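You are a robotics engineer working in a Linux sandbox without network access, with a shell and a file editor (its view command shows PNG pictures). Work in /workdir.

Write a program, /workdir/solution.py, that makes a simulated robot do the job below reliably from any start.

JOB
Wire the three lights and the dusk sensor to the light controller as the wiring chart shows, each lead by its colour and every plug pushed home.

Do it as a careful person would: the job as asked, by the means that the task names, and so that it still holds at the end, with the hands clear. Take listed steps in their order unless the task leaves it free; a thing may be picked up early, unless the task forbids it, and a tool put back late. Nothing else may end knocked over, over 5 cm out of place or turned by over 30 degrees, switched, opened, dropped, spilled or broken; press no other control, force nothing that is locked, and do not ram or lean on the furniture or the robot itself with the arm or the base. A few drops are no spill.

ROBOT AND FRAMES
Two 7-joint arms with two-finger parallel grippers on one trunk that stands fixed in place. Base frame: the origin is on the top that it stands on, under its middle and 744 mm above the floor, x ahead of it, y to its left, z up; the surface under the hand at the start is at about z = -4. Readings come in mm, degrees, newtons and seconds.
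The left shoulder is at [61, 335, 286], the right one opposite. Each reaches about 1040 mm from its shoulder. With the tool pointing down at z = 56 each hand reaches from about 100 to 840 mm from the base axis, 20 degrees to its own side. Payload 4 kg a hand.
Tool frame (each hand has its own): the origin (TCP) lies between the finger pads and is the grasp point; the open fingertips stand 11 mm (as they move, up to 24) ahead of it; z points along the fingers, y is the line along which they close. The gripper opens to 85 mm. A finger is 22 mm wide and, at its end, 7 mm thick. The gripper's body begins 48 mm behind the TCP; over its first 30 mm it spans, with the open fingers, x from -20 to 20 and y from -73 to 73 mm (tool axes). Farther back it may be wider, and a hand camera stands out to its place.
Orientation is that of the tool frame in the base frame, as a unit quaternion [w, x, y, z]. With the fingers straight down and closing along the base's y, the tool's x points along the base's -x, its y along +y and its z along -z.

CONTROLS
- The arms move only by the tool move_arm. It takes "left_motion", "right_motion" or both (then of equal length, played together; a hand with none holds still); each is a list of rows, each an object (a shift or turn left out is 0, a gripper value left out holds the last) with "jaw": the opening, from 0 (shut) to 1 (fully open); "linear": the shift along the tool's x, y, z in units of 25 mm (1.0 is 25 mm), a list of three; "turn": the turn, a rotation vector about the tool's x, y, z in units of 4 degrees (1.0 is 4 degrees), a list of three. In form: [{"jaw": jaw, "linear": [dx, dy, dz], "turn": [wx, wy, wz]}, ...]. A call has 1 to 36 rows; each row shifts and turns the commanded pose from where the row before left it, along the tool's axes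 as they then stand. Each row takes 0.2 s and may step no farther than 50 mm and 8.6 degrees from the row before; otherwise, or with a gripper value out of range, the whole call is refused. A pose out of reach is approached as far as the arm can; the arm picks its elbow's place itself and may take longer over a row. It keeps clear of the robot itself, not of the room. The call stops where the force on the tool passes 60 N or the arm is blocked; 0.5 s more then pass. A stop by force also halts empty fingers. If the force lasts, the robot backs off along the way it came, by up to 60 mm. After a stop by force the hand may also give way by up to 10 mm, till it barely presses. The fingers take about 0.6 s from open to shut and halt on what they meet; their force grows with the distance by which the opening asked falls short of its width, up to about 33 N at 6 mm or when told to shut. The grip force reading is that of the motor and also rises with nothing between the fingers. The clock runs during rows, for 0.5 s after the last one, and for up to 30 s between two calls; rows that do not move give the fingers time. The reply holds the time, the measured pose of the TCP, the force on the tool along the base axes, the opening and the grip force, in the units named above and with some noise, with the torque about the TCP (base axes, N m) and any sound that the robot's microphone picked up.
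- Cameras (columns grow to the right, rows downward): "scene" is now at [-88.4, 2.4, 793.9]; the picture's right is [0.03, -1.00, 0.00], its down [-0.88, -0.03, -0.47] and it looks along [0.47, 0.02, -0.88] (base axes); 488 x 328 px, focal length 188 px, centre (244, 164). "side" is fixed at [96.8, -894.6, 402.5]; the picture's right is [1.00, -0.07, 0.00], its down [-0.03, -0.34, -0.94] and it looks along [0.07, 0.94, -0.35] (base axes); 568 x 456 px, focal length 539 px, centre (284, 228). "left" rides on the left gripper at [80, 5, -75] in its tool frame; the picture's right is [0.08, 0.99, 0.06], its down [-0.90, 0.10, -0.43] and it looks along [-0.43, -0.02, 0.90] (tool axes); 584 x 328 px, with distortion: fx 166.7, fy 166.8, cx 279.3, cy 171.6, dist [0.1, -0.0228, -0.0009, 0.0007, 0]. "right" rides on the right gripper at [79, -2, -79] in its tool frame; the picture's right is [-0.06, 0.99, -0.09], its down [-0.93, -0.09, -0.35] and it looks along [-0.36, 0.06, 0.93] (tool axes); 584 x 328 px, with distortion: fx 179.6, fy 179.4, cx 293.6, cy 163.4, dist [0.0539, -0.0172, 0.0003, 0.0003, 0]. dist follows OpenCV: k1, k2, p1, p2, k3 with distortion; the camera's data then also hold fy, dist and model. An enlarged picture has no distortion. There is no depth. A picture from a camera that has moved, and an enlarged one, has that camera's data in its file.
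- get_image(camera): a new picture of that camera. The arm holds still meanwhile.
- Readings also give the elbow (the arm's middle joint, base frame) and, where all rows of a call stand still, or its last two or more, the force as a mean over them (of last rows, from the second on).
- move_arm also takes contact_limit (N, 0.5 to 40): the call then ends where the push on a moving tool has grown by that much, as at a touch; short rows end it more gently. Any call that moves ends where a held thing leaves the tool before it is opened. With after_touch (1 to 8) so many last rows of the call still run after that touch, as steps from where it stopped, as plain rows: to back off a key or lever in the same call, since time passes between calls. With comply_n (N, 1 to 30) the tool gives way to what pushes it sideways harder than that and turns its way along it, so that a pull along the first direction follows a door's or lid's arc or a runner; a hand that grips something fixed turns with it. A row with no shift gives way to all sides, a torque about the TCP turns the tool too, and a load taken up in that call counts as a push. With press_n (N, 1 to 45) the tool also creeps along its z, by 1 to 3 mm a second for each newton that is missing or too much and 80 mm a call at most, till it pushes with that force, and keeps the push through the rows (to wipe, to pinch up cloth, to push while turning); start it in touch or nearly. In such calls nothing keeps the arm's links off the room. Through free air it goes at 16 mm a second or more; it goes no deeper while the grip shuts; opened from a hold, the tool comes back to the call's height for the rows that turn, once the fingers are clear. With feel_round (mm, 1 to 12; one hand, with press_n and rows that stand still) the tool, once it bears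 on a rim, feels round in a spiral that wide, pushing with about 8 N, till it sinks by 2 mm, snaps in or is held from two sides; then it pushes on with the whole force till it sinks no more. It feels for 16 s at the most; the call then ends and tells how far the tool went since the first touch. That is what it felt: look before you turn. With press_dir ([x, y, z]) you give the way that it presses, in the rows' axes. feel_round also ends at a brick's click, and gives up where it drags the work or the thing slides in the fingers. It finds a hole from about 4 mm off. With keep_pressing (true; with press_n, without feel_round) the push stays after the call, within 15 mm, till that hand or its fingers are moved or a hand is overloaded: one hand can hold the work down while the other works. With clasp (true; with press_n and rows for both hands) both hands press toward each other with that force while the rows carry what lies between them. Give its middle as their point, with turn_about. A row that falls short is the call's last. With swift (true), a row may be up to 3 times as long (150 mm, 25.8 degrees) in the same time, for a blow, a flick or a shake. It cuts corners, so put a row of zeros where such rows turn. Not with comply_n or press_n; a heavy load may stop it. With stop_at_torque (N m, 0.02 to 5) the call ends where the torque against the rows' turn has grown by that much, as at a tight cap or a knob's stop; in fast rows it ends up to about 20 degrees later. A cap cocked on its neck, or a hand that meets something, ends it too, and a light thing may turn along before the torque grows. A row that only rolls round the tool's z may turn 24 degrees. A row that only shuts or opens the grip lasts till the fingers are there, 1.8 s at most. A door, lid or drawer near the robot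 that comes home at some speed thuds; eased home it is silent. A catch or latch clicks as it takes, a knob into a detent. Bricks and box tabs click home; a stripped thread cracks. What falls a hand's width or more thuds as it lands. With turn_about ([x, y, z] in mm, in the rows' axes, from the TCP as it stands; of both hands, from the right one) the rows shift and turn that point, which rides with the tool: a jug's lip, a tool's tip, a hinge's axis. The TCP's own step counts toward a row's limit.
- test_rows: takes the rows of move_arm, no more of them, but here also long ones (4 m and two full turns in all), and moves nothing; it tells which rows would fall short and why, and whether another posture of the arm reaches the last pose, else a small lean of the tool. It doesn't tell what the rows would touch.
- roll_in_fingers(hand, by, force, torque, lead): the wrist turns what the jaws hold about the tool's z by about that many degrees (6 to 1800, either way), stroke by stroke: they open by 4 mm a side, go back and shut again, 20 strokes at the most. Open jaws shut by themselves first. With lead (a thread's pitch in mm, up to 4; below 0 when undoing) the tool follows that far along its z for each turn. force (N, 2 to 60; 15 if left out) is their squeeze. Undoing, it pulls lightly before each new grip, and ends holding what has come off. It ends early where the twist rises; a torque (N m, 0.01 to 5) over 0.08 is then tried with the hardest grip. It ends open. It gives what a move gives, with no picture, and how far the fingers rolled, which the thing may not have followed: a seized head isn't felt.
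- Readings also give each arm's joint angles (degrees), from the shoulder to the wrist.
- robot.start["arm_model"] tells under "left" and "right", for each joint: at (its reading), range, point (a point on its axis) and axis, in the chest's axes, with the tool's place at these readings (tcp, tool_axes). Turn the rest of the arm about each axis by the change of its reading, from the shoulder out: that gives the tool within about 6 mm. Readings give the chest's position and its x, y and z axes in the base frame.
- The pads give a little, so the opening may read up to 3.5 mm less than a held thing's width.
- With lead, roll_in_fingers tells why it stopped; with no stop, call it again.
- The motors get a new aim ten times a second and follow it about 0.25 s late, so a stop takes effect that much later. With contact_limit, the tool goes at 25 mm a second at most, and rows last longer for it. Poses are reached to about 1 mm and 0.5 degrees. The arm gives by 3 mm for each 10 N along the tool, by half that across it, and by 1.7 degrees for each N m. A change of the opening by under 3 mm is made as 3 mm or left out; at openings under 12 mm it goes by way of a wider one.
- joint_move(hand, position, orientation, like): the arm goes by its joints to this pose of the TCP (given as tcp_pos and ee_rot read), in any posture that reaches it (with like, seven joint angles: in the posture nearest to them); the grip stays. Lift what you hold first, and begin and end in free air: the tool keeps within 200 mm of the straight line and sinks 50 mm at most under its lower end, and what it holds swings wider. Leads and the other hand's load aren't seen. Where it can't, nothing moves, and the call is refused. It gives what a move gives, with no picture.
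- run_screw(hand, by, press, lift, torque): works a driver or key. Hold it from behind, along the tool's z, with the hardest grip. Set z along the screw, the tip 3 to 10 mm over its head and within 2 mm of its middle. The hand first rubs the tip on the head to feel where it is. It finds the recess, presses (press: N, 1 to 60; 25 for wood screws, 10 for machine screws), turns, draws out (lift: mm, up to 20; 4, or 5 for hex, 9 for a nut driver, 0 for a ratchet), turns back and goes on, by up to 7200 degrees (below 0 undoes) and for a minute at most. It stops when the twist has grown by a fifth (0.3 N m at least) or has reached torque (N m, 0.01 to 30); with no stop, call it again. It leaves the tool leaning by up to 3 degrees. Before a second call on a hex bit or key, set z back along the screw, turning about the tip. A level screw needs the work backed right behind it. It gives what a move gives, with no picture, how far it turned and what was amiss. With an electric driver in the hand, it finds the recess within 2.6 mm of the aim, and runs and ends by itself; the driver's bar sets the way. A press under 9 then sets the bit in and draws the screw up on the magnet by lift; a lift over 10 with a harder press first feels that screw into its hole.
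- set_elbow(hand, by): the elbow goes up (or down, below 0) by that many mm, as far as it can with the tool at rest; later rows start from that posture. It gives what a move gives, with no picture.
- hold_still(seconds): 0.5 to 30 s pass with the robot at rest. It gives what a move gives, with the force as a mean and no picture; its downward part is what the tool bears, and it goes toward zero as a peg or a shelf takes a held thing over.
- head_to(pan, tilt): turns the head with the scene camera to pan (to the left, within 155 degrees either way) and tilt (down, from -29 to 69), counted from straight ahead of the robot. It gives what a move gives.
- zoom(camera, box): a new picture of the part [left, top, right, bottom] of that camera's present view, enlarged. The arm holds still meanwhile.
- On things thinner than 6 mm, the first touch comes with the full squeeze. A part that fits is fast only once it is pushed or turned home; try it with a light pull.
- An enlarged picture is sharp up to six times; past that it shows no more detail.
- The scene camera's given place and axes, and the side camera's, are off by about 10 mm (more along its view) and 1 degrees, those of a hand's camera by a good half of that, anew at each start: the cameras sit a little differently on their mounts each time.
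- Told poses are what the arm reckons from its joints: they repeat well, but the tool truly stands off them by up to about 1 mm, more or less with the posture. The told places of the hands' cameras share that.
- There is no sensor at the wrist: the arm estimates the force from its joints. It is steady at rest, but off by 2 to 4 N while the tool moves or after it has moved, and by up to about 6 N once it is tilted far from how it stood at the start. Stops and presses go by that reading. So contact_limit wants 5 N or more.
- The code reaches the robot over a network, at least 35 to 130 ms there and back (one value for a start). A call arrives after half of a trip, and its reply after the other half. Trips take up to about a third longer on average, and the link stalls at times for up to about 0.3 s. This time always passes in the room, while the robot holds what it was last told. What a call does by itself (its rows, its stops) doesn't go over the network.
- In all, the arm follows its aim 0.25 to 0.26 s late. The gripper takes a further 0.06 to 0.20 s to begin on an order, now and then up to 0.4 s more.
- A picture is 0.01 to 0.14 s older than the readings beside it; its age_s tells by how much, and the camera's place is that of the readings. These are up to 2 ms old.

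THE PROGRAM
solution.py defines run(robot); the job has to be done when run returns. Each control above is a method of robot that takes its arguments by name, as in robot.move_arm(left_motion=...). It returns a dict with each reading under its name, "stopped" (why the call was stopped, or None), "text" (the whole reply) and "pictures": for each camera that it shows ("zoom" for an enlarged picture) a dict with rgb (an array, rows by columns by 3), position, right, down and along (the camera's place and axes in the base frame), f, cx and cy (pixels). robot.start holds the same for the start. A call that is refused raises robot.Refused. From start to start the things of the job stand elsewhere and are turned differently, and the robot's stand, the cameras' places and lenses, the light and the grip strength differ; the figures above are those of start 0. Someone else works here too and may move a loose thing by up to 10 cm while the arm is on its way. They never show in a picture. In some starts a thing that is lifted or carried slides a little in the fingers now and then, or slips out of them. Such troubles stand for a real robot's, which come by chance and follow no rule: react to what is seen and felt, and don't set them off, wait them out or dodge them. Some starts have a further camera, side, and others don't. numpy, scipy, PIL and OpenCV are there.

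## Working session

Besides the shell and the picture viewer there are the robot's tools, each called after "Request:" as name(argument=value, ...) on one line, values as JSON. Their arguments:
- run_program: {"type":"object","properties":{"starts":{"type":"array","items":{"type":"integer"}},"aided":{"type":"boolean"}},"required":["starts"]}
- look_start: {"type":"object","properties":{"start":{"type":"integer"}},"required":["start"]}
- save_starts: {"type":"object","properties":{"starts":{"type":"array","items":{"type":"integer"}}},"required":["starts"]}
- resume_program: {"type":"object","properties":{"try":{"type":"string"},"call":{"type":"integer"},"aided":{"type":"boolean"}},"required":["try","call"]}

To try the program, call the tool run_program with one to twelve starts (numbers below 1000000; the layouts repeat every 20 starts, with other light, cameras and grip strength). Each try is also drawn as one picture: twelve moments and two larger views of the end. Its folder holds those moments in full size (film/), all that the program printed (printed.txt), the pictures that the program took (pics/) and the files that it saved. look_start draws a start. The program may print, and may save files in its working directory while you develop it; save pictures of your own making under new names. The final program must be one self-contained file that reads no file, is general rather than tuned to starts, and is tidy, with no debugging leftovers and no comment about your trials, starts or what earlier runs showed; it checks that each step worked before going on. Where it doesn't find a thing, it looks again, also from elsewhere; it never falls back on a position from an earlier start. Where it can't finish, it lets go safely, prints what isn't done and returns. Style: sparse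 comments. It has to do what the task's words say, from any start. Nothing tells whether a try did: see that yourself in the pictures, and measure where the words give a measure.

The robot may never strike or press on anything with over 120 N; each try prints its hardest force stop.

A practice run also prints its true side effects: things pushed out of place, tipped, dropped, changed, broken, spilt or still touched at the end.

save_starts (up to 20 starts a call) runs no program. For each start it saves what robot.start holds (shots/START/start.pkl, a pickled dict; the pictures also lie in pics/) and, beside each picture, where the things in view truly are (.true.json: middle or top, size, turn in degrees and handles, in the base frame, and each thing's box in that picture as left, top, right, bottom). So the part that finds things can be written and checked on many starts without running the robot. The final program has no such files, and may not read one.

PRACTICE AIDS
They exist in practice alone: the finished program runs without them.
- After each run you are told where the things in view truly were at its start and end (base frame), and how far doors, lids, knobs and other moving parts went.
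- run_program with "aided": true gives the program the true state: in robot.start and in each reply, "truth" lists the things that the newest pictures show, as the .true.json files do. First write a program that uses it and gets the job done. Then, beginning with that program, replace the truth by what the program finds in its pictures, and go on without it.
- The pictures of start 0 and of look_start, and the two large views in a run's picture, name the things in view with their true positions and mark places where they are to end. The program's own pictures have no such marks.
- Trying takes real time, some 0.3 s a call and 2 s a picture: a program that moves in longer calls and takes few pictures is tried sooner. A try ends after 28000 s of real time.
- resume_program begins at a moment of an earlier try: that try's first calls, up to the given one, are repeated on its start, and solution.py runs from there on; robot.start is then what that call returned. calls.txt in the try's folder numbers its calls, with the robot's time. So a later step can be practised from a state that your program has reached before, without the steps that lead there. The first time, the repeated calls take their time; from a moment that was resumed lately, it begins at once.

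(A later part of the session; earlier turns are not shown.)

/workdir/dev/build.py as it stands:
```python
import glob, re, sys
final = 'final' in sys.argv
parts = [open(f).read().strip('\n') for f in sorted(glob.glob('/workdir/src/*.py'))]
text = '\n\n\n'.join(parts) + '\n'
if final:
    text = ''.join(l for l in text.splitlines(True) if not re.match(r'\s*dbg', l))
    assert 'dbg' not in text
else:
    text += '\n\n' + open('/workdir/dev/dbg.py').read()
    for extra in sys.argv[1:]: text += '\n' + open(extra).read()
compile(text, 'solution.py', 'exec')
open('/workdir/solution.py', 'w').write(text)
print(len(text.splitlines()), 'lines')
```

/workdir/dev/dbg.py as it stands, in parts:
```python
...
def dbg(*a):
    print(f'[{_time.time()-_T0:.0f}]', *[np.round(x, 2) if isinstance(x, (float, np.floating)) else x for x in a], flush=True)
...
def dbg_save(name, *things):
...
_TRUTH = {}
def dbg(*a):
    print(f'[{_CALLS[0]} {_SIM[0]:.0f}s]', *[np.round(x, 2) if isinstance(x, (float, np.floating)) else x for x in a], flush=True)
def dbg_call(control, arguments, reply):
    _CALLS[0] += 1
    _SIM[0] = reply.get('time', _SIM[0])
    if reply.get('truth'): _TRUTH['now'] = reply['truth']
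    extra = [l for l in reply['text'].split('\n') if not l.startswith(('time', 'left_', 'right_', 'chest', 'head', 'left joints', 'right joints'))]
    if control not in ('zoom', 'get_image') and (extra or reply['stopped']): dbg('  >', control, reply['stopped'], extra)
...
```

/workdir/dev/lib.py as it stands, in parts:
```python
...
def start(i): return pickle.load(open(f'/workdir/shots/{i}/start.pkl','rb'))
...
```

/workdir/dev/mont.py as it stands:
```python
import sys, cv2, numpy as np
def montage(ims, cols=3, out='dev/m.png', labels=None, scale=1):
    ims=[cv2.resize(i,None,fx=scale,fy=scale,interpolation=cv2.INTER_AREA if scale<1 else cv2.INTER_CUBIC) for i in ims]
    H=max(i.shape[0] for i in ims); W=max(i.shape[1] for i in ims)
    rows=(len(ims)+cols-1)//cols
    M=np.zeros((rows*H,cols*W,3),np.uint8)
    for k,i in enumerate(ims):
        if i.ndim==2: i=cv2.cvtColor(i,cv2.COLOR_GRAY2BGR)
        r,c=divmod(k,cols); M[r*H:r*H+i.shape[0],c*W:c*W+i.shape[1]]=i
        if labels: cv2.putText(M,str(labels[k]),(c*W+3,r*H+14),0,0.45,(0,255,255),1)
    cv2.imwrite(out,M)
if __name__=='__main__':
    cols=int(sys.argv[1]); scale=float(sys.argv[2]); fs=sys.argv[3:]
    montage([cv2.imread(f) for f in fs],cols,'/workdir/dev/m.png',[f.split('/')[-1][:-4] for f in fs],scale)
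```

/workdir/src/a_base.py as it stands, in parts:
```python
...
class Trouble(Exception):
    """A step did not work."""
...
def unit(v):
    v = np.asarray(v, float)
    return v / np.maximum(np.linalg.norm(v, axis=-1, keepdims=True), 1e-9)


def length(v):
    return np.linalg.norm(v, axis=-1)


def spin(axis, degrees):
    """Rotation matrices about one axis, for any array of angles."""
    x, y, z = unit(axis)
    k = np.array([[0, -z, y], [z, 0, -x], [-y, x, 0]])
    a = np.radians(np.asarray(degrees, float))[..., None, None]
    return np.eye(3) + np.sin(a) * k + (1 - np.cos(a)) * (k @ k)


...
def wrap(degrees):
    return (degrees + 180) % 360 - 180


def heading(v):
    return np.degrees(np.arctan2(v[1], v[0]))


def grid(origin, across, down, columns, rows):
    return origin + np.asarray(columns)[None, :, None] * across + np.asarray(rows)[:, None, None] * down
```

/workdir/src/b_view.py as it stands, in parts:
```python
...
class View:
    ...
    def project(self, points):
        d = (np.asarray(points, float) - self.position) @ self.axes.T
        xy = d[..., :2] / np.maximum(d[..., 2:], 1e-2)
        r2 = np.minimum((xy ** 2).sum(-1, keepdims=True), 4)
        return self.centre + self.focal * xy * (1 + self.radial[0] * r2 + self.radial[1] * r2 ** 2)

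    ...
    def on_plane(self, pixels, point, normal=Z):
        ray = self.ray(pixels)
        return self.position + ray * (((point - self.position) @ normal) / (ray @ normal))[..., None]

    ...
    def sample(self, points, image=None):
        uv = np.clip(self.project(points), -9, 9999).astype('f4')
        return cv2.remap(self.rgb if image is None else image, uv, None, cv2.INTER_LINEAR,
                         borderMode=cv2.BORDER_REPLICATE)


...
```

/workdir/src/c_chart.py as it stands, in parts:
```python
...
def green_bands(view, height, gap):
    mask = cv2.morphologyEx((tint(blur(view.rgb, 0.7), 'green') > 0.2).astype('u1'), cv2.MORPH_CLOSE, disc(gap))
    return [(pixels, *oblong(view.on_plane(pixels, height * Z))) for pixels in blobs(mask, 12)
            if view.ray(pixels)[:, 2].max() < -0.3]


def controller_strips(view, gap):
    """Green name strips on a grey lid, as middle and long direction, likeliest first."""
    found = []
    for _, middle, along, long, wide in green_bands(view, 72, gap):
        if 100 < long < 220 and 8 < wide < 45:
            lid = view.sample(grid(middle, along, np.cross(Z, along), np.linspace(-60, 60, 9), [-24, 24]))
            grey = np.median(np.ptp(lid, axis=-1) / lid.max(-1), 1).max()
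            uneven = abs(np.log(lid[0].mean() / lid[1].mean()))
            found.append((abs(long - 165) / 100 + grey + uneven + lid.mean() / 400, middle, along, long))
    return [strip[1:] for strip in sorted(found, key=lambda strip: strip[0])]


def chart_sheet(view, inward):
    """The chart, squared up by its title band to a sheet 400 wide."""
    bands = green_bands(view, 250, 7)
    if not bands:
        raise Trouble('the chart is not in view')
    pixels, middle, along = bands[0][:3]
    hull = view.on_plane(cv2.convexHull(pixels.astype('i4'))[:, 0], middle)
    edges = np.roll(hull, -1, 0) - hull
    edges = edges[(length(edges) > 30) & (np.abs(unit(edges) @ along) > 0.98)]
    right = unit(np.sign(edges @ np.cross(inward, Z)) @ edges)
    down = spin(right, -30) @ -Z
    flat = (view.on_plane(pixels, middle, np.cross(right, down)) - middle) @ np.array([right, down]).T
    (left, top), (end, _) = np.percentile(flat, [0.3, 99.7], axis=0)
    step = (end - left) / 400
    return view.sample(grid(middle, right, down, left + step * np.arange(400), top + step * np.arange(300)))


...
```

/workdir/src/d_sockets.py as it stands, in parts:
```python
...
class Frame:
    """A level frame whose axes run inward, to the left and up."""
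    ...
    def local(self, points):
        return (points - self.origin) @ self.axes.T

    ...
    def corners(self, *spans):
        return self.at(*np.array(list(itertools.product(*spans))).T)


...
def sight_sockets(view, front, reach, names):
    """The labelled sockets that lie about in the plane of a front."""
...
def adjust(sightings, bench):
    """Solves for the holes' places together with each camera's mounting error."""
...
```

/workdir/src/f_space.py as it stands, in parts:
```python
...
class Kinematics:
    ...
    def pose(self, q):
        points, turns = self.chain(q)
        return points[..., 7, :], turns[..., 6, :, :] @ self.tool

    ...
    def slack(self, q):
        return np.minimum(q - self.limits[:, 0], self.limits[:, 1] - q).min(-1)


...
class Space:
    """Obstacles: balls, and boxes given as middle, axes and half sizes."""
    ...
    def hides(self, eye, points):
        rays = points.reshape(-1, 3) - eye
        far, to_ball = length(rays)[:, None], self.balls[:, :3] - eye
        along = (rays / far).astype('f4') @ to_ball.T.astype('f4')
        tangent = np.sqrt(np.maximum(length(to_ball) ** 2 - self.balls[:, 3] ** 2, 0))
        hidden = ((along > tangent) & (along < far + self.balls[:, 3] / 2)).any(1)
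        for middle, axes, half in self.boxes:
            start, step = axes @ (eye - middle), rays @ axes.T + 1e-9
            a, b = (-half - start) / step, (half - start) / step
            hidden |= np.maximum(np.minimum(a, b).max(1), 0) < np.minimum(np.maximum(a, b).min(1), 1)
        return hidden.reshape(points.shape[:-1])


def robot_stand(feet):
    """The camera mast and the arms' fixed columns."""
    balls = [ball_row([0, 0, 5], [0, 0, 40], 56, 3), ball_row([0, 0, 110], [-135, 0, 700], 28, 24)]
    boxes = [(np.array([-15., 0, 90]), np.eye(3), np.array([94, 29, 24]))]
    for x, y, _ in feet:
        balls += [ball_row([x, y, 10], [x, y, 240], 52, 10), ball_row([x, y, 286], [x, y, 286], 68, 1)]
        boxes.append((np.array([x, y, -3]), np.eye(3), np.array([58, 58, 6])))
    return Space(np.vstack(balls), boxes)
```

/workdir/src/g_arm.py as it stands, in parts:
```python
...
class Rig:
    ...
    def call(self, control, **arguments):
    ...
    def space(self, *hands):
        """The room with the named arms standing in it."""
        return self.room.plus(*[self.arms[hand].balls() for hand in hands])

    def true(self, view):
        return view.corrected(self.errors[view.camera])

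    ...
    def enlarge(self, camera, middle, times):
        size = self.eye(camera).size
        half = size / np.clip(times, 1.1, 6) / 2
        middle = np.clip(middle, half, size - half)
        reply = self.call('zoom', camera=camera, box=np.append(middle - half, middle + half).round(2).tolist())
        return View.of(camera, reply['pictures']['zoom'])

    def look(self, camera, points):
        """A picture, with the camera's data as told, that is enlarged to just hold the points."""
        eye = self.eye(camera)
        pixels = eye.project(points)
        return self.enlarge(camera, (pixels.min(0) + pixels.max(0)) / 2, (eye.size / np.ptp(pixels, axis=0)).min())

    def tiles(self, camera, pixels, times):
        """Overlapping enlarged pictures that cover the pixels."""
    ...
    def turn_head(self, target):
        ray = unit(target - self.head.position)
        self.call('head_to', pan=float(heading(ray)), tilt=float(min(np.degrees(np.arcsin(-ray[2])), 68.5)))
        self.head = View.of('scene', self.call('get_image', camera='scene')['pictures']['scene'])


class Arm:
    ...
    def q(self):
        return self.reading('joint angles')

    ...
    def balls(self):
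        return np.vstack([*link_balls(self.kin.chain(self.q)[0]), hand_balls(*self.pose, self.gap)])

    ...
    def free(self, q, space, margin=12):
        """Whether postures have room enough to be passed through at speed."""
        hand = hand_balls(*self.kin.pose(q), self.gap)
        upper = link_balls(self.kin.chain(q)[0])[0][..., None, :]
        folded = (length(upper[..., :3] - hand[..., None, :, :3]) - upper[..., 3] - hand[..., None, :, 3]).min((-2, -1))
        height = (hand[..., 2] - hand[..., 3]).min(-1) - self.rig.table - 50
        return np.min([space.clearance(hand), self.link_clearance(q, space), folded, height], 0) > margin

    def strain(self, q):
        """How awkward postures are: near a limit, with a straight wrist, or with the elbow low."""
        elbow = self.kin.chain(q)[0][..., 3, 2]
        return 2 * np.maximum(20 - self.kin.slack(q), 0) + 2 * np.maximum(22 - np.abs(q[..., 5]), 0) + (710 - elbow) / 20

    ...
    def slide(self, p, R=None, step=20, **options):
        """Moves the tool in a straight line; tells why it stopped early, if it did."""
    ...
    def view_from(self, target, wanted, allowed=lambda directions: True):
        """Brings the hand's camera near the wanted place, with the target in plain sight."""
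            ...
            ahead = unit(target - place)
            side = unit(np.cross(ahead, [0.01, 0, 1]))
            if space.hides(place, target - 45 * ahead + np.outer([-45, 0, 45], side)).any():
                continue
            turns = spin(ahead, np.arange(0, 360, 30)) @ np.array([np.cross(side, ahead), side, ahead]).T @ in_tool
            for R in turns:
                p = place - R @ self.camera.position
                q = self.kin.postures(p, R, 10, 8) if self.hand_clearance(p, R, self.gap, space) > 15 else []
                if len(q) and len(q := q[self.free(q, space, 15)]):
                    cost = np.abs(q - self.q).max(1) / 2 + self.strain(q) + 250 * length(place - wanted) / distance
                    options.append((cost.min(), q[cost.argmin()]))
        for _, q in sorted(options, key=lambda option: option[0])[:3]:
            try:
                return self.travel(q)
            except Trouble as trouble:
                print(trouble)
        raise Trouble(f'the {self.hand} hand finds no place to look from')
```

```bash
cd /workdir && python3 - <<'EOF'
s=open('/workdir/src/c_chart.py').read()
a=s.index('def controller_strips'); b=s.index('def chart_sheet')
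s=s[:a]+'''def controller_strips(views):
    """Green name strips on a grey lid, as misfit, middle and long direction, likeliest first."""
    found = []
    for view in views:
        for _, middle, along, long, wide in green_bands(view, 72, 5):
            if 100 < long < 220 and 8 < wide < 45:
                lid = view.sample(grid(middle, along, np.cross(Z, along), np.linspace(-60, 60, 9), [-24, 24])) + 1
                grey = np.median(np.ptp(lid, axis=-1) / lid.max(-1), 1).max()
                uneven = abs(np.log(lid[0].mean() / lid[1].mean()))
                found.append((abs(long - 175) / 100 + grey + uneven + lid.mean() / 400 + length(middle) / 1000, middle, along))
    return sorted(found, key=lambda strip: strip[0])


'''+s[b:]
open('/workdir/src/c_chart.py','w').write(s)
EOF
cat > src/h_site.py <<'EOF'
# ---------------------------------------------------------------- getting to know the bench

def attempt(step, *arguments):
    """Runs a step that may fail, and tells whether it worked."""
    try:
        step(*arguments)
    except Trouble as trouble:
        print(trouble)
        return False
    return True


class Site:
    """Finds the controller, the chart and the sockets."""

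    def __init__(self, rig):
        self.rig = rig
        self.bench = self.chart = None
        self.sightings, self.sockets = [], {}

    def survey(self):
        rig = self.rig
        if not attempt(self.find_controller):
            for arm in rig.arms.values():
                foot = arm.kin.points[0] * [1, 1, 0]
                arm.slide(foot + 310 * unit((arm.pose[0] - foot) * [1, 1, 0]) + 520 * Z)
            rig.turn_head(300 * X)
            self.find_controller()
        self.furnish()
        for arm in rig.arms.values():
            attempt(arm.park)
        if not attempt(self.read_chart):
            rig.turn_head(self.bench.at(100))
            self.read_chart()
        rig.turn_head(self.bench.at(-100))
        self.find_sockets()

    def find_controller(self):
        rig = self.rig
        pixels = grid(np.zeros(2), X[:2], Y[:2], np.linspace(0.23, 0.77, 9), np.linspace(0.1, 0.65, 9)) * rig.head.size
        for _, middle, _ in controller_strips(rig.tiles('scene', pixels.reshape(-1, 2), 3))[:3]:
            strips = controller_strips([rig.enlarge('scene', rig.head.project(middle), 3)])
            dbg('strips', strips)
            if strips and strips[0][0] < 1.5:
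                _, middle, along = strips[0]
                inward = np.cross(Z, along) * np.sign(np.cross(Z, along) @ middle)
                self.bench = Frame(middle * [1, 1, 0] - 42 * inward + rig.table * Z, inward)
                return
        raise Trouble('the controller is not in view')

    def furnish(self):
        """Sets up what the arms keep clear of: the fittings, the zone behind them and the walls."""
        bench = self.bench
        boxes = [bench.box((start, 500), (-700, 700), (0, top)) for start, top in [(115, 130), (160, 210), (230, 310), (375, 2000)]]
        boxes.append(bench.box((-900, 500), (645, 800), (0, 2000)))
        if self.sockets:
            fronts = {name: Frame(socket.origin * [1, 1, 0] + self.rig.table * Z, socket.inward) for name, socket in self.sockets.items()}
            boxes.append(bench.box((0, 100), (-125, 125), (0, 82)))
            for name, top in DEVICE_HEIGHT.items():
                boxes += [fronts[name].box((0, 90), (-44, 44), (0, top)), fronts[name].box((-22, 0), (-12, 12), (0, 7))]
            boxes.append(fronts['STEP'].box((-7, 0), (-34, 34), (72, 130)))
        else:
            boxes += [bench.box((-20, 115), span, (0, top)) for span, top in [((-440, -140), 200), ((-140, 140), 100), ((140, 440), 200)]]
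        self.rig.room = Space(self.rig.stand.balls, self.rig.stand.boxes + boxes)

    def read_chart(self):
        rig = self.rig
        wide = rig.look('scene', self.bench.corners((200, 330), (-380, 300), (60, 290)))
        bands = green_bands(wide, 250, 5)
        if not bands:
            raise Trouble('the chart is not in view')
        title = Frame(bands[0][1], self.bench.inward)
        half = bands[0][3] / 2 + 30
        self.chart = read_chart(rig.look('scene', title.at([30, 30, -130, -130], [-half, half] * 2, [30, 30, -230, -230])), title.inward)
        print('chart:', self.chart)

    def sight(self, camera, left, names):
        known = [self.sockets[name].origin for name in names if name in self.sockets]
        known = [place for place in known if abs(self.bench.local(place)[1] - left) < 130]
        front = Frame(np.mean(known, 0) if len(known) > 1 else self.bench.at(0, left, 38), self.bench.inward)
        view = self.rig.look(camera, front.corners((-10, 10), (-115, 115), (-25, 50)))
        seen = sight_sockets(self.rig.true(view), front, 135, names)
        dbg('sight', camera, left, [s.name for s in seen])
        self.sightings += [replace(sighting, view=view) for sighting in seen]

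    def visit(self, arm, left, names, bearing, distance):
        target = self.bench.at(0, left, 48)
        back = spin(Z, bearing) @ unit(0.7 * Z - self.bench.inward)
        arm.view_from(target, target + distance * back, lambda rays: rays @ self.bench.inward < -0.55)
        self.sight(arm.hand, left, names)

    def find_sockets(self):
        stations = [(270, DEVICES), (0, LETTERS), (-270, DEVICES)]
        for station in stations:
            self.sight('scene', *station)
        for bearing in (25, -10, 40):
            for arm in self.rig.arms.values():
                side = 1 if arm.hand == 'left' else -1
                for k, turn, distance in [(0, -side, 210), (1, -1, 170), (1, 0, 320), (1, 1, 190), (2, -side, 210)][::side]:
                    attempt(self.visit, arm, *stations[k], turn * bearing, distance)
                attempt(arm.park)
            if self.sightings and self.solve():
                return
        raise Trouble('not all sockets were found')

    def solve(self):
        """Places the sockets, and tells whether each was seen from two sides."""
        errors, holes, self.sightings = adjust(self.sightings, self.bench)
        for name in LETTERS + DEVICES:
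            rays = [s.view.ray(s.hole) for s in self.sightings if s.name == name]
            if len(rays) < 2 or cdist(rays, rays).max() < 0.3:
                return False
        self.rig.errors = errors
        row = np.array([holes[name] for name in LETTERS])
        inward = unit(np.cross(np.linalg.svd(row - row.mean(0))[2][0], Z))
        inward *= np.sign(inward @ self.bench.inward)
        self.bench = Frame(row.mean(0) * [1, 1, 0] + self.rig.table * Z, inward)
        self.sockets = {name: Frame(hole, inward) for name, hole in holes.items()}
        dbg_sockets(self)
        self.furnish()
        return True
EOF
cat >> dev/dbg.py <<'EOF'
def dbg_sockets(site):
    dbg('bench', site.bench.origin, heading(site.bench.inward))
    for name, s in site.sockets.items():
        yaws = []
        for g in site.sightings:
            if g.name == name:
                e = site.rig.true(g.view).on_plane(g.label, s.origin + 22 * Z)
                yaws.append((g.view.camera[0], round(float(wrap(heading(e[0] - e[1]) - heading(site.bench.left))), 1)))
        dbg(name, site.bench.local(s.origin), yaws)
EOF
cat > dev/x_survey.py <<'EOF'
def run(robot):
    rig = Rig(robot); site = Site(rig)
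    site.survey()
    pts = grid(site.bench.origin, site.bench.left, site.bench.inward, np.arange(-600, 601, 20), np.arange(-400, 41, 20)).reshape(-1, 3)
    eye = rig.eye('scene')
    pts = pts[~rig.space(*HANDS).hides(eye.position, pts)]
    views = [rig.true(v) for v in rig.tiles('scene', eye.project(pts), 4)]
    dbg('tiles', len(views))
    rig.call('get_image', camera='scene')
    dbg_save('site', site.bench, site.sockets, rig.errors, views, {k: v for k, v in rig.state.items() if k != 'pictures'}, {**robot.start, 'pictures': {k: v for k, v in robot.start['pictures'].items() if k != 'side'}}, _TRUTH.get('now'))
EOF
python3 dev/build.py dev/x_survey.py
cat > dev/t3.py <<'EOF'
exec(open('/workdir/dev/lib.py').read())
class Fake:
    Refused=RuntimeError
    def __init__(s,st): s.start=st; s.st=dict(st); s.st['text']=''; s.t=0
    def joint_move(s,hand,position,orientation,like):
        s.t+=0.9+np.abs(np.array(like)-s.st[hand+'_joint angles']).max()/20
        s.st={**s.st,hand+'_joint angles':like,hand+'_tcp_pos':position,hand+'_ee_rot':orientation,'time':s.t}
        print('   jm',hand,np.array(like),np.array(position),round(s.t))
        return s.st
if __name__=='__main__':
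  for i,m,a in [(1,(361,180),84),(14,(398,122),46),(16,(352,-204),93)]:
    rig=Rig(Fake(start(i))); site=Site(rig)
    inward=spin(Z,a-90)@X
    site.bench=Frame(np.array([*m,-4.])-42*inward,inward); site.furnish()
    site.sight=lambda *a: print('sight',a)
    t=time.time()
    for arm in rig.arms.values(): attempt(arm.park)
    site.sightings=[1]; site.solve=lambda:True
    site.find_sockets(); print(time.time()-t)
EOF
python3 dev/t3.py
```

```text
979 lines
   jm left [ -20.  -15.    0.   60.    0.   95. -120.] [353.9 435.7 677.5] 3
[1 3s]   > joint_move None ['']
   jm right [-20. -15.  -0.  60.  -0.  95. 120.] [ 353.8 -435.5  677.4] 7
[2 7s]   > joint_move None ['']
sight ('scene', 270, ('POST', 'STEP', 'SPOT', 'SENSOR'))
sight ('scene', 0, ('A', 'B', 'C', 'D'))
sight ('scene', -270, ('POST', 'STEP', 'SPOT', 'SENSOR'))
   jm left [ -52.4    3.5    4.6   84.7  -21.6   78.6 -100.5] [379.2 612.3 434.8] 10
[3 10s]   > joint_move None ['']
   jm left [-86.   33.7   0.1 125.  -49.2  63.6 -86.3] [286.2 544.3 149.1] 13
[4 13s]   > joint_move None ['']
sight ('left', 270, ('POST', 'STEP', 'SPOT', 'SENSOR'))
the left hand finds no place to look from
   jm left [-95.   21.2  10.7 128.2 -60.1  65.4 -87. ] [225.  643.4 209.9] 14
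[5 14s]   > joint_move None ['']
   jm left [ -40.4  -18.5  -43.7  131.3  -43.3   58.4 -117.9] [279.9 138.8 260.7] 18
[6 18s]   > joint_move None ['']
   jm left [  14.2  -58.1  -98.1  134.4  -26.5   51.5 -148.8] [ 11.9 156.7 111.9] 21
[7 21s]   > joint_move None ['']
   jm left [   4.   -69.2 -100.1  134.8  -14.3   49.5 -148.7] [107.1 149.  149.6] 23
[8 23s]   > joint_move None ['']
sight ('left', 0, ('A', 'B', 'C', 'D'))
the left arm finds no free way
the left arm finds no free way
   jm left [  -6.   -80.9 -114.8  136.8  -25.1   39.3  -95.9] [150.2 163.7  79.3] 26
[9 26s]   > joint_move None ['']
sight ('left', 0, ('A', 'B', 'C', 'D'))
   jm left [   8.   -65.6  -83.7  120.2  -38.    76.6 -104.7] [-61.5 122.  136.7] 29
[10 29s]   > joint_move None ['']
   jm left [ -19.2  -60.8 -104.5   84.5  -62.7   52.2 -119.4] [-256.2 -232.3  154. ] 32
[11 32s]   > joint_move None ['']
   jm left [ -36.   -93.9  -75.2  101.9  -57.9   66.4 -126.4] [ 176.9 -125.9  130.5] 34
[12 34s]   > joint_move None ['']
sight ('left', -270, ('POST', 'STEP', 'SPOT', 'SENSOR'))
   jm left [ -10.4  -75.4  -52.1   77.8  -57.9   73.  -127.5] [-173.9 -209.8  427.8] 37
[13 37s]   > joint_move None ['']
   jm left [  15.2  -57.   -29.    53.8  -58.    79.6 -128.5] [-349.5    9.6  741.7] 39
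[14 39s]   > joint_move None ['']
   jm left [  -2.4  -36.   -14.5   56.9  -29.    87.3 -124.3] [149.   81.7 805.2] 41
[15 41s]   > joint_move None ['']
   jm left [ -20.  -15.    0.   60.    0.   95. -120.] [353.9 435.7 677.5] 43
[16 43s]   > joint_move None ['']
   jm right [ 66.   17.9 -48.5 135.3  55.6  70.2  26.6] [198.7 -89.  203.9] 49
[17 49s]   > joint_move None ['']
sight ('right', -270, ('POST', 'STEP', 'SPOT', 'SENSOR'))
   jm right [ 56.6  17.2 -33.7 124.7  66.4  71.   22. ] [329.  -52.9 260.3] 51
[18 51s]   > joint_move None ['']
   jm right [ 68.8  25.  -21.3 104.6  78.3  71.2   8.3] [368.1 114.  326.6] 53
[19 53s]   > joint_move None ['']
   jm right [ 76.   39.1 -22.1 114.4  85.6  61.    2.7] [273.1 137.6 145.6] 54
[20 54s]   > joint_move None ['']
sight ('right', 0, ('A', 'B', 'C', 'D'))
   jm right [ 86.   43.3 -33.3  86.6  63.   91.6   9.5] [153.5 165.2 223.9] 57
[21 57s]   > joint_move None ['']
sight ('right', 0, ('A', 'B', 'C', 'D'))
   jm right [ 88.9  42.4 -16.   95.2  57.9  71.6  -7.8] [198.5 150.2 152.9] 58
[22 58s]   > joint_move None ['']
   jm right [ 86.   48.6 -11.7  89.4  56.2  72.9 -25.4] [251.1 147.9 123.9] 60
[23 60s]   > joint_move None ['']
sight ('right', 0, ('A', 'B', 'C', 'D'))
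the right hand finds no place to look from
   jm right [ 33.   16.8  -5.8  74.7  28.1  84.  -25.4] [ 511.2 -158.   404.8] 64
[24 64s]   > joint_move None ['']
   jm right [-20.  -15.   -0.   60.   -0.   95.  -25.4] [ 353.9 -435.5  677.5] 67
[25 67s]   > joint_move None ['']
6.3646018505096436
   jm left [ -20.  -15.    0.   60.    0.   95. -120.] [353.7 435.5 677.2] 3
[26 3s]   > joint_move None ['']
   jm right [  0. -15.  -0.  60.  -0.  95. 120.] [ 372.2 -328.7  677.2] 6
[27 6s]   > joint_move None ['']
sight ('scene', 270, ('POST', 'STEP', 'SPOT', 'SENSOR'))
sight ('scene', 0, ('A', 'B', 'C', 'D'))
sight ('scene', -270, ('POST', 'STEP', 'SPOT', 'SENSOR'))
   jm left [-36.   42.2   3.   92.1 -51.   72.4 -79.7] [549.9 427.7 171.7] 10
[28 10s]   > joint_move None ['']
sight ('left', 270, ('POST', 'STEP', 'SPOT', 'SENSOR'))
   jm left [ -44.4   33.4  -20.6  120.6  -35.6   42.5 -105.7] [417.3 332.7 114.3] 12
[29 12s]   > joint_move None ['']
   jm left [-46.   38.4 -26.4 136.2 -71.2  37.4 -82.4] [395.  227.8 126.7] 15
[30 15s]   > joint_move None ['']
sight ('left', 0, ('A', 'B', 'C', 'D'))
   jm left [ -76.    30.1  -10.3  137.   -43.7   62.9 -110.9] [291.8 359.7 181. ] 18
[31 18s]   > joint_move None ['']
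sight ('left', 0, ('A', 'B', 'C', 'D'))
the left hand finds no place to look from
the left hand finds no place to look from
   jm left [ -20.   -15.     0.    60.     0.    95.  -110.9] [353.7 435.5 677.2] 22
[32 22s]   > joint_move None ['']
   jm right [ 43.   16.1 -10.7  73.1  18.8  93.8 102.9] [389.5 -62.  398.3] 25
[33 25s]   > joint_move None ['']
   jm right [ 86.   47.3 -21.4  86.2  37.6  92.6  85.8] [146.9  51.5 155.2] 28
[34 28s]   > joint_move None ['']
sight ('right', -270, ('POST', 'STEP', 'SPOT', 'SENSOR'))
   jm right [ 82.3  18.2 -17.2  83.9  39.2  93.9  76.2] [205.4  59.5 377.6] 31
[35 31s]   > joint_move None ['']
   jm right [76.  53.1 -8.8 62.8 43.7 86.3 54.9] [338.6 173.1 170.6] 33
[36 33s]   > joint_move None ['']
sight ('right', 0, ('A', 'B', 'C', 'D'))
   jm right [ 76.   53.5 -11.9  53.2  41.6  94.7  56.7] [317.  190.7 206.8] 35
[37 35s]   > joint_move None ['']
sight ('right', 0, ('A', 'B', 'C', 'D'))
   jm right [86.  65.6 24.4 45.4 14.4 98.6 21.9] [328.2 154.7 142.5] 37
[38 37s]   > joint_move None ['']
sight ('right', 0, ('A', 'B', 'C', 'D'))
the right hand finds no place to look from
   jm right [ 20.  -15.   -0.   60.   -0.   95.   21.9] [ 352.9 -221.9  677.1] 42
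[39 42s]   > joint_move None ['']
2.537792205810547
   jm left [ 17.1   8.9 -11.1  55.2  -1.5 100.6 131.8] [434.7 127.  542.1] 2
[40 2s]   > joint_move None ['']
   jm left [-60.   -7.5 -60.   60.    0.   95.  120. ] [432.4 287.6 605.4] 7
[41 7s]   > joint_move None ['']
   jm right [ -20.  -15.   -0.   60.   -0.   95. -120.] [ 353.6 -435.8  677.5] 9
[42 9s]   > joint_move None ['']
sight ('scene', 270, ('POST', 'STEP', 'SPOT', 'SENSOR'))
sight ('scene', 0, ('A', 'B', 'C', 'D'))
sight ('scene', -270, ('POST', 'STEP', 'SPOT', 'SENSOR'))
   jm left [ -46.   -20.8 -124.1  129.5   34.8   35.3  108.4] [228.1  39.1 193.6] 14
[43 14s]   > joint_move None ['']
sight ('left', 270, ('POST', 'STEP', 'SPOT', 'SENSOR'))
   jm left [ -54.1  -22.7 -133.7  110.    40.3   33.9   86.3] [ 225.8 -143.5  275.7] 16
[44 16s]   > joint_move None ['']
   jm left [ -76.   -38.1 -155.1  113.2   74.9   28.9   14.1] [ 275.3 -160.9  148.8] 20
[45 20s]   > joint_move None ['']
sight ('left', 0, ('A', 'B', 'C', 'D'))
the left arm finds no free way
the left arm finds no free way
the left arm finds no free way
the left hand finds no place to look from
the left arm finds no free way
the left arm finds no free way
   jm left [-24.7  -9.  -99.3  75.5  69.2  75.3 -32.1] [359.2  -9.  727.5] 24
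[46 24s]   > joint_move None ['']
   jm left [ 74.   53.9 -35.   89.8  72.6  85.4 -30.7] [ 250.5 -162.   125. ] 30
[47 30s]   > joint_move None ['']
sight ('left', 0, ('A', 'B', 'C', 'D'))
the left hand finds no place to look from
   jm left [  7.6   8.5 -42.9  70.2  39.3  89.5 -28.1] [483.5 159.3 525.8] 34
[48 34s]   > joint_move None ['']
   jm left [-60.   -7.5 -60.   60.    0.   95.  -30.7] [432.5 287.4 605.5] 38
[49 38s]   > joint_move None ['']
   jm right [ -45.4   -0.7   15.    73.6  -10.3   95.1 -106.2] [ 287.2 -616.6  501.1] 41
[50 41s]   > joint_move None ['']
   jm right [-74.   42.7  26.8 120.6 -54.2  82.9 -70.3] [ 260.1 -569.4  141. ] 44
[51 44s]   > joint_move None ['']
sight ('right', -270, ('POST', 'STEP', 'SPOT', 'SENSOR'))
the right arm finds no free way
the right arm finds no free way
   jm right [ -61.7   23.9   15.8   96.2  -26.9   80.1 -101.3] [ 275.7 -642.9  239.6] 46
[52 46s]   > joint_move None ['']
   jm right [ -37.9   14.5  -31.2  111.9  -23.2   69.7 -127.4] [ 356.  -246.1  255.4] 49
[53 49s]   > joint_move None ['']
   jm right [ -14.1    5.2  -78.2  127.5  -19.5   59.3 -153.4] [ 56.9 -95.8 225.4] 53
[54 53s]   > joint_move None ['']
   jm right [  -4.9  -35.5 -114.7  135.    -8.5   48.3 -137.5] [  31.5 -171.5  122.4] 56
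[55 56s]   > joint_move None ['']
   jm right [  -4.   -64.2 -115.7  135.5   -7.6   45.  -139.1] [ 113.9 -166.2  117.6] 58
[56 58s]   > joint_move None ['']
sight ('right', 0, ('A', 'B', 'C', 'D'))
   jm right [   6.   -61.2 -120.   134.3   -3.5   51.8 -148.9] [  79.5 -186.3  129.1] 59
[57 59s]   > joint_move None ['']
sight ('right', 0, ('A', 'B', 'C', 'D'))
the right arm finds no free way
the right arm finds no free way
   jm right [ -24.   -57.  -136.8  136.4   13.1   39.1 -140.7] [ 140.2 -170.7   93.3] 62
[58 62s]   > joint_move None ['']
sight ('right', 0, ('A', 'B', 'C', 'D'))
   jm right [  43.5  -23.2 -104.8  128.1  -21.7   33.8 -152.9] [-245.  -194.9  168.2] 66
[59 66s]   > joint_move None ['']
   jm right [ 111.    10.6  -72.8  119.8  -56.5   28.6 -165.2] [-391.2 -483.2  342.2] 70
[60 70s]   > joint_move None ['']
   jm right [  53.9  -34.8  -77.2   77.1  -76.3  -15.4 -133.2] [-484.4 -140.6  872.1] 74
[61 74s]   > joint_move None ['']
   jm right [  39.8  -19.6  -63.2   77.1  -85.1  -30.9 -123.4] [-79.2 106.4 945.5] 76
[62 76s]   > joint_move None ['']
   jm right [  25.7   -4.3  -49.2   77.1  -93.9  -46.3 -113.5] [366.5  86.7 845.9] 77
[63 77s]   > joint_move None ['']
   jm right [  76.    39.8  -32.7  106.6 -112.8  -77.7 -112.8] [224.2  95.3 169. ] 81
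[64 81s]   > joint_move None ['']
sight ('right', 270, ('POST', 'STEP', 'SPOT', 'SENSOR'))
   jm right [  56.4   17.7  -26.4   83.3 -129.1  -81.8 -111.4] [374.7  61.8 410.5] 83
[65 83s]   > joint_move None ['']
   jm right [   0.   -15.    -0.    60.  -160.   -95.  -112.8] [ 358.8 -435.   690.7] 87
[66 87s]   > joint_move None ['']
16.798112630844116
```

```bash
cd /workdir && python3 - <<'EOF'
s=open('/workdir/src/g_arm.py').read()
s=s.replace("""        return 2 * np.maximum(20 - self.kin.slack(q), 0) + 2 * np.maximum(22 - np.abs(q[..., 5]), 0) + (710 - elbow) / 20""",
"""        return 2 * np.maximum(20 - self.kin.slack(q), 0) + 2 * np.maximum(22 - np.abs(q[..., 5]), 0) + (710 - elbow) ** 2 / 1600""")
s=s.replace("q := q[self.free(q, space, 15)]","q := q[self.free(q, space, 18) & (self.strain(q) < 40)]")
open('/workdir/src/g_arm.py','w').write(s)
s=open('/workdir/src/f_space.py').read()
s=s.replace("hidden = ((along > tangent) & (along < far + self.balls[:, 3] / 2)).any(1)","hidden = ((tangent > 0) & (along > tangent) & (along < far + self.balls[:, 3] / 2)).any(1)")
s=s.replace("[-135, 0, 700], 28, 24)]","[-135, 0, 700], 28, 24), [[-135, 0, 810, 125]]]")
s=s.replace("The camera mast and","The camera mast with its head, and")
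open('/workdir/src/f_space.py','w').write(s)
s=open('/workdir/src/h_site.py').read()
s=s.replace("""        boxes.append(bench.box((-900, 500), (645, 800), (0, 2000)))""","""        boxes += [bench.box((-900, 500), (645, 800), (0, 2000)), bench.box((-900, -720), (-1200, 800), (0, 2000))]""")
open('/workdir/src/h_site.py','w').write(s)
s=open('/workdir/dev/dbg.py').read()
s=s.replace("if not l.startswith(","if l and not l.startswith(")
open('/workdir/dev/dbg.py','w').write(s)
EOF
python3 dev/t3.py | grep -v jm | cut -c1-50 | tr '\n' ';'; python3 dev/build.py dev/x_survey.py
```

```text
sight ('scene', 270, ('POST', 'STEP', 'SPOT', 'SEN;sight ('scene', 0, ('A', 'B', 'C', 'D'));sight ('scene', -270, ('POST', 'STEP', 'SPOT', 'SE;sight ('left', 270, ('POST', 'STEP', 'SPOT', 'SENS;the left hand finds no place to look from;sight ('left', 0, ('A', 'B', 'C', 'D'));sight ('left', 0, ('A', 'B', 'C', 'D'));sight ('left', -270, ('POST', 'STEP', 'SPOT', 'SEN;sight ('right', -270, ('POST', 'STEP', 'SPOT', 'SE;sight ('right', 0, ('A', 'B', 'C', 'D'));sight ('right', 0, ('A', 'B', 'C', 'D'));sight ('right', 0, ('A', 'B', 'C', 'D'));the right hand finds no place to look from;3.2124245166778564;sight ('scene', 270, ('POST', 'STEP', 'SPOT', 'SEN;sight ('scene', 0, ('A', 'B', 'C', 'D'));sight ('scene', -270, ('POST', 'STEP', 'SPOT', 'SE;sight ('left', 270, ('POST', 'STEP', 'SPOT', 'SENS;sight ('left', 0, ('A', 'B', 'C', 'D'));sight ('left', 0, ('A', 'B', 'C', 'D'));the left hand finds no place to look from;the left hand finds no place to look from;sight ('right', -270, ('POST', 'STEP', 'SPOT', 'SE;sight ('right', 0, ('A', 'B', 'C', 'D'));sight ('right', 0, ('A', 'B', 'C', 'D'));sight ('right', 0, ('A', 'B', 'C', 'D'));the right hand finds no place to look from;2.7988319396972656;sight ('scene',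 270, ('POST', 'STEP', 'SPOT', 'SEN;sight ('scene', 0, ('A', 'B', 'C', 'D'));sight ('scene', -270, ('POST', 'STEP', 'SPOT', 'SE;sight ('left', 270, ('POST', 'STEP', 'SPOT', 'SENS;sight ('left', 0, ('A', 'B', 'C', 'D'));the left arm finds no free way;the left arm finds no free way;the left arm finds no free way;the left hand finds no place to look from;sight ('left', 0, ('A', 'B', 'C', 'D'));the left hand finds no place to look from;sight ('right', -270, ('POST', 'STEP', 'SPOT', 'SE;the right arm finds no free way;the right arm finds no free way;the right arm finds no free way;the right hand finds no place to look from;sight ('right', 0, ('A', 'B', 'C', 'D'));sight ('right', 0, ('A', 'B', 'C', 'D'));sight ('right', 270, ('POST', 'STEP', 'SPOT', 'SEN;12.542810678482056;979 lines
```

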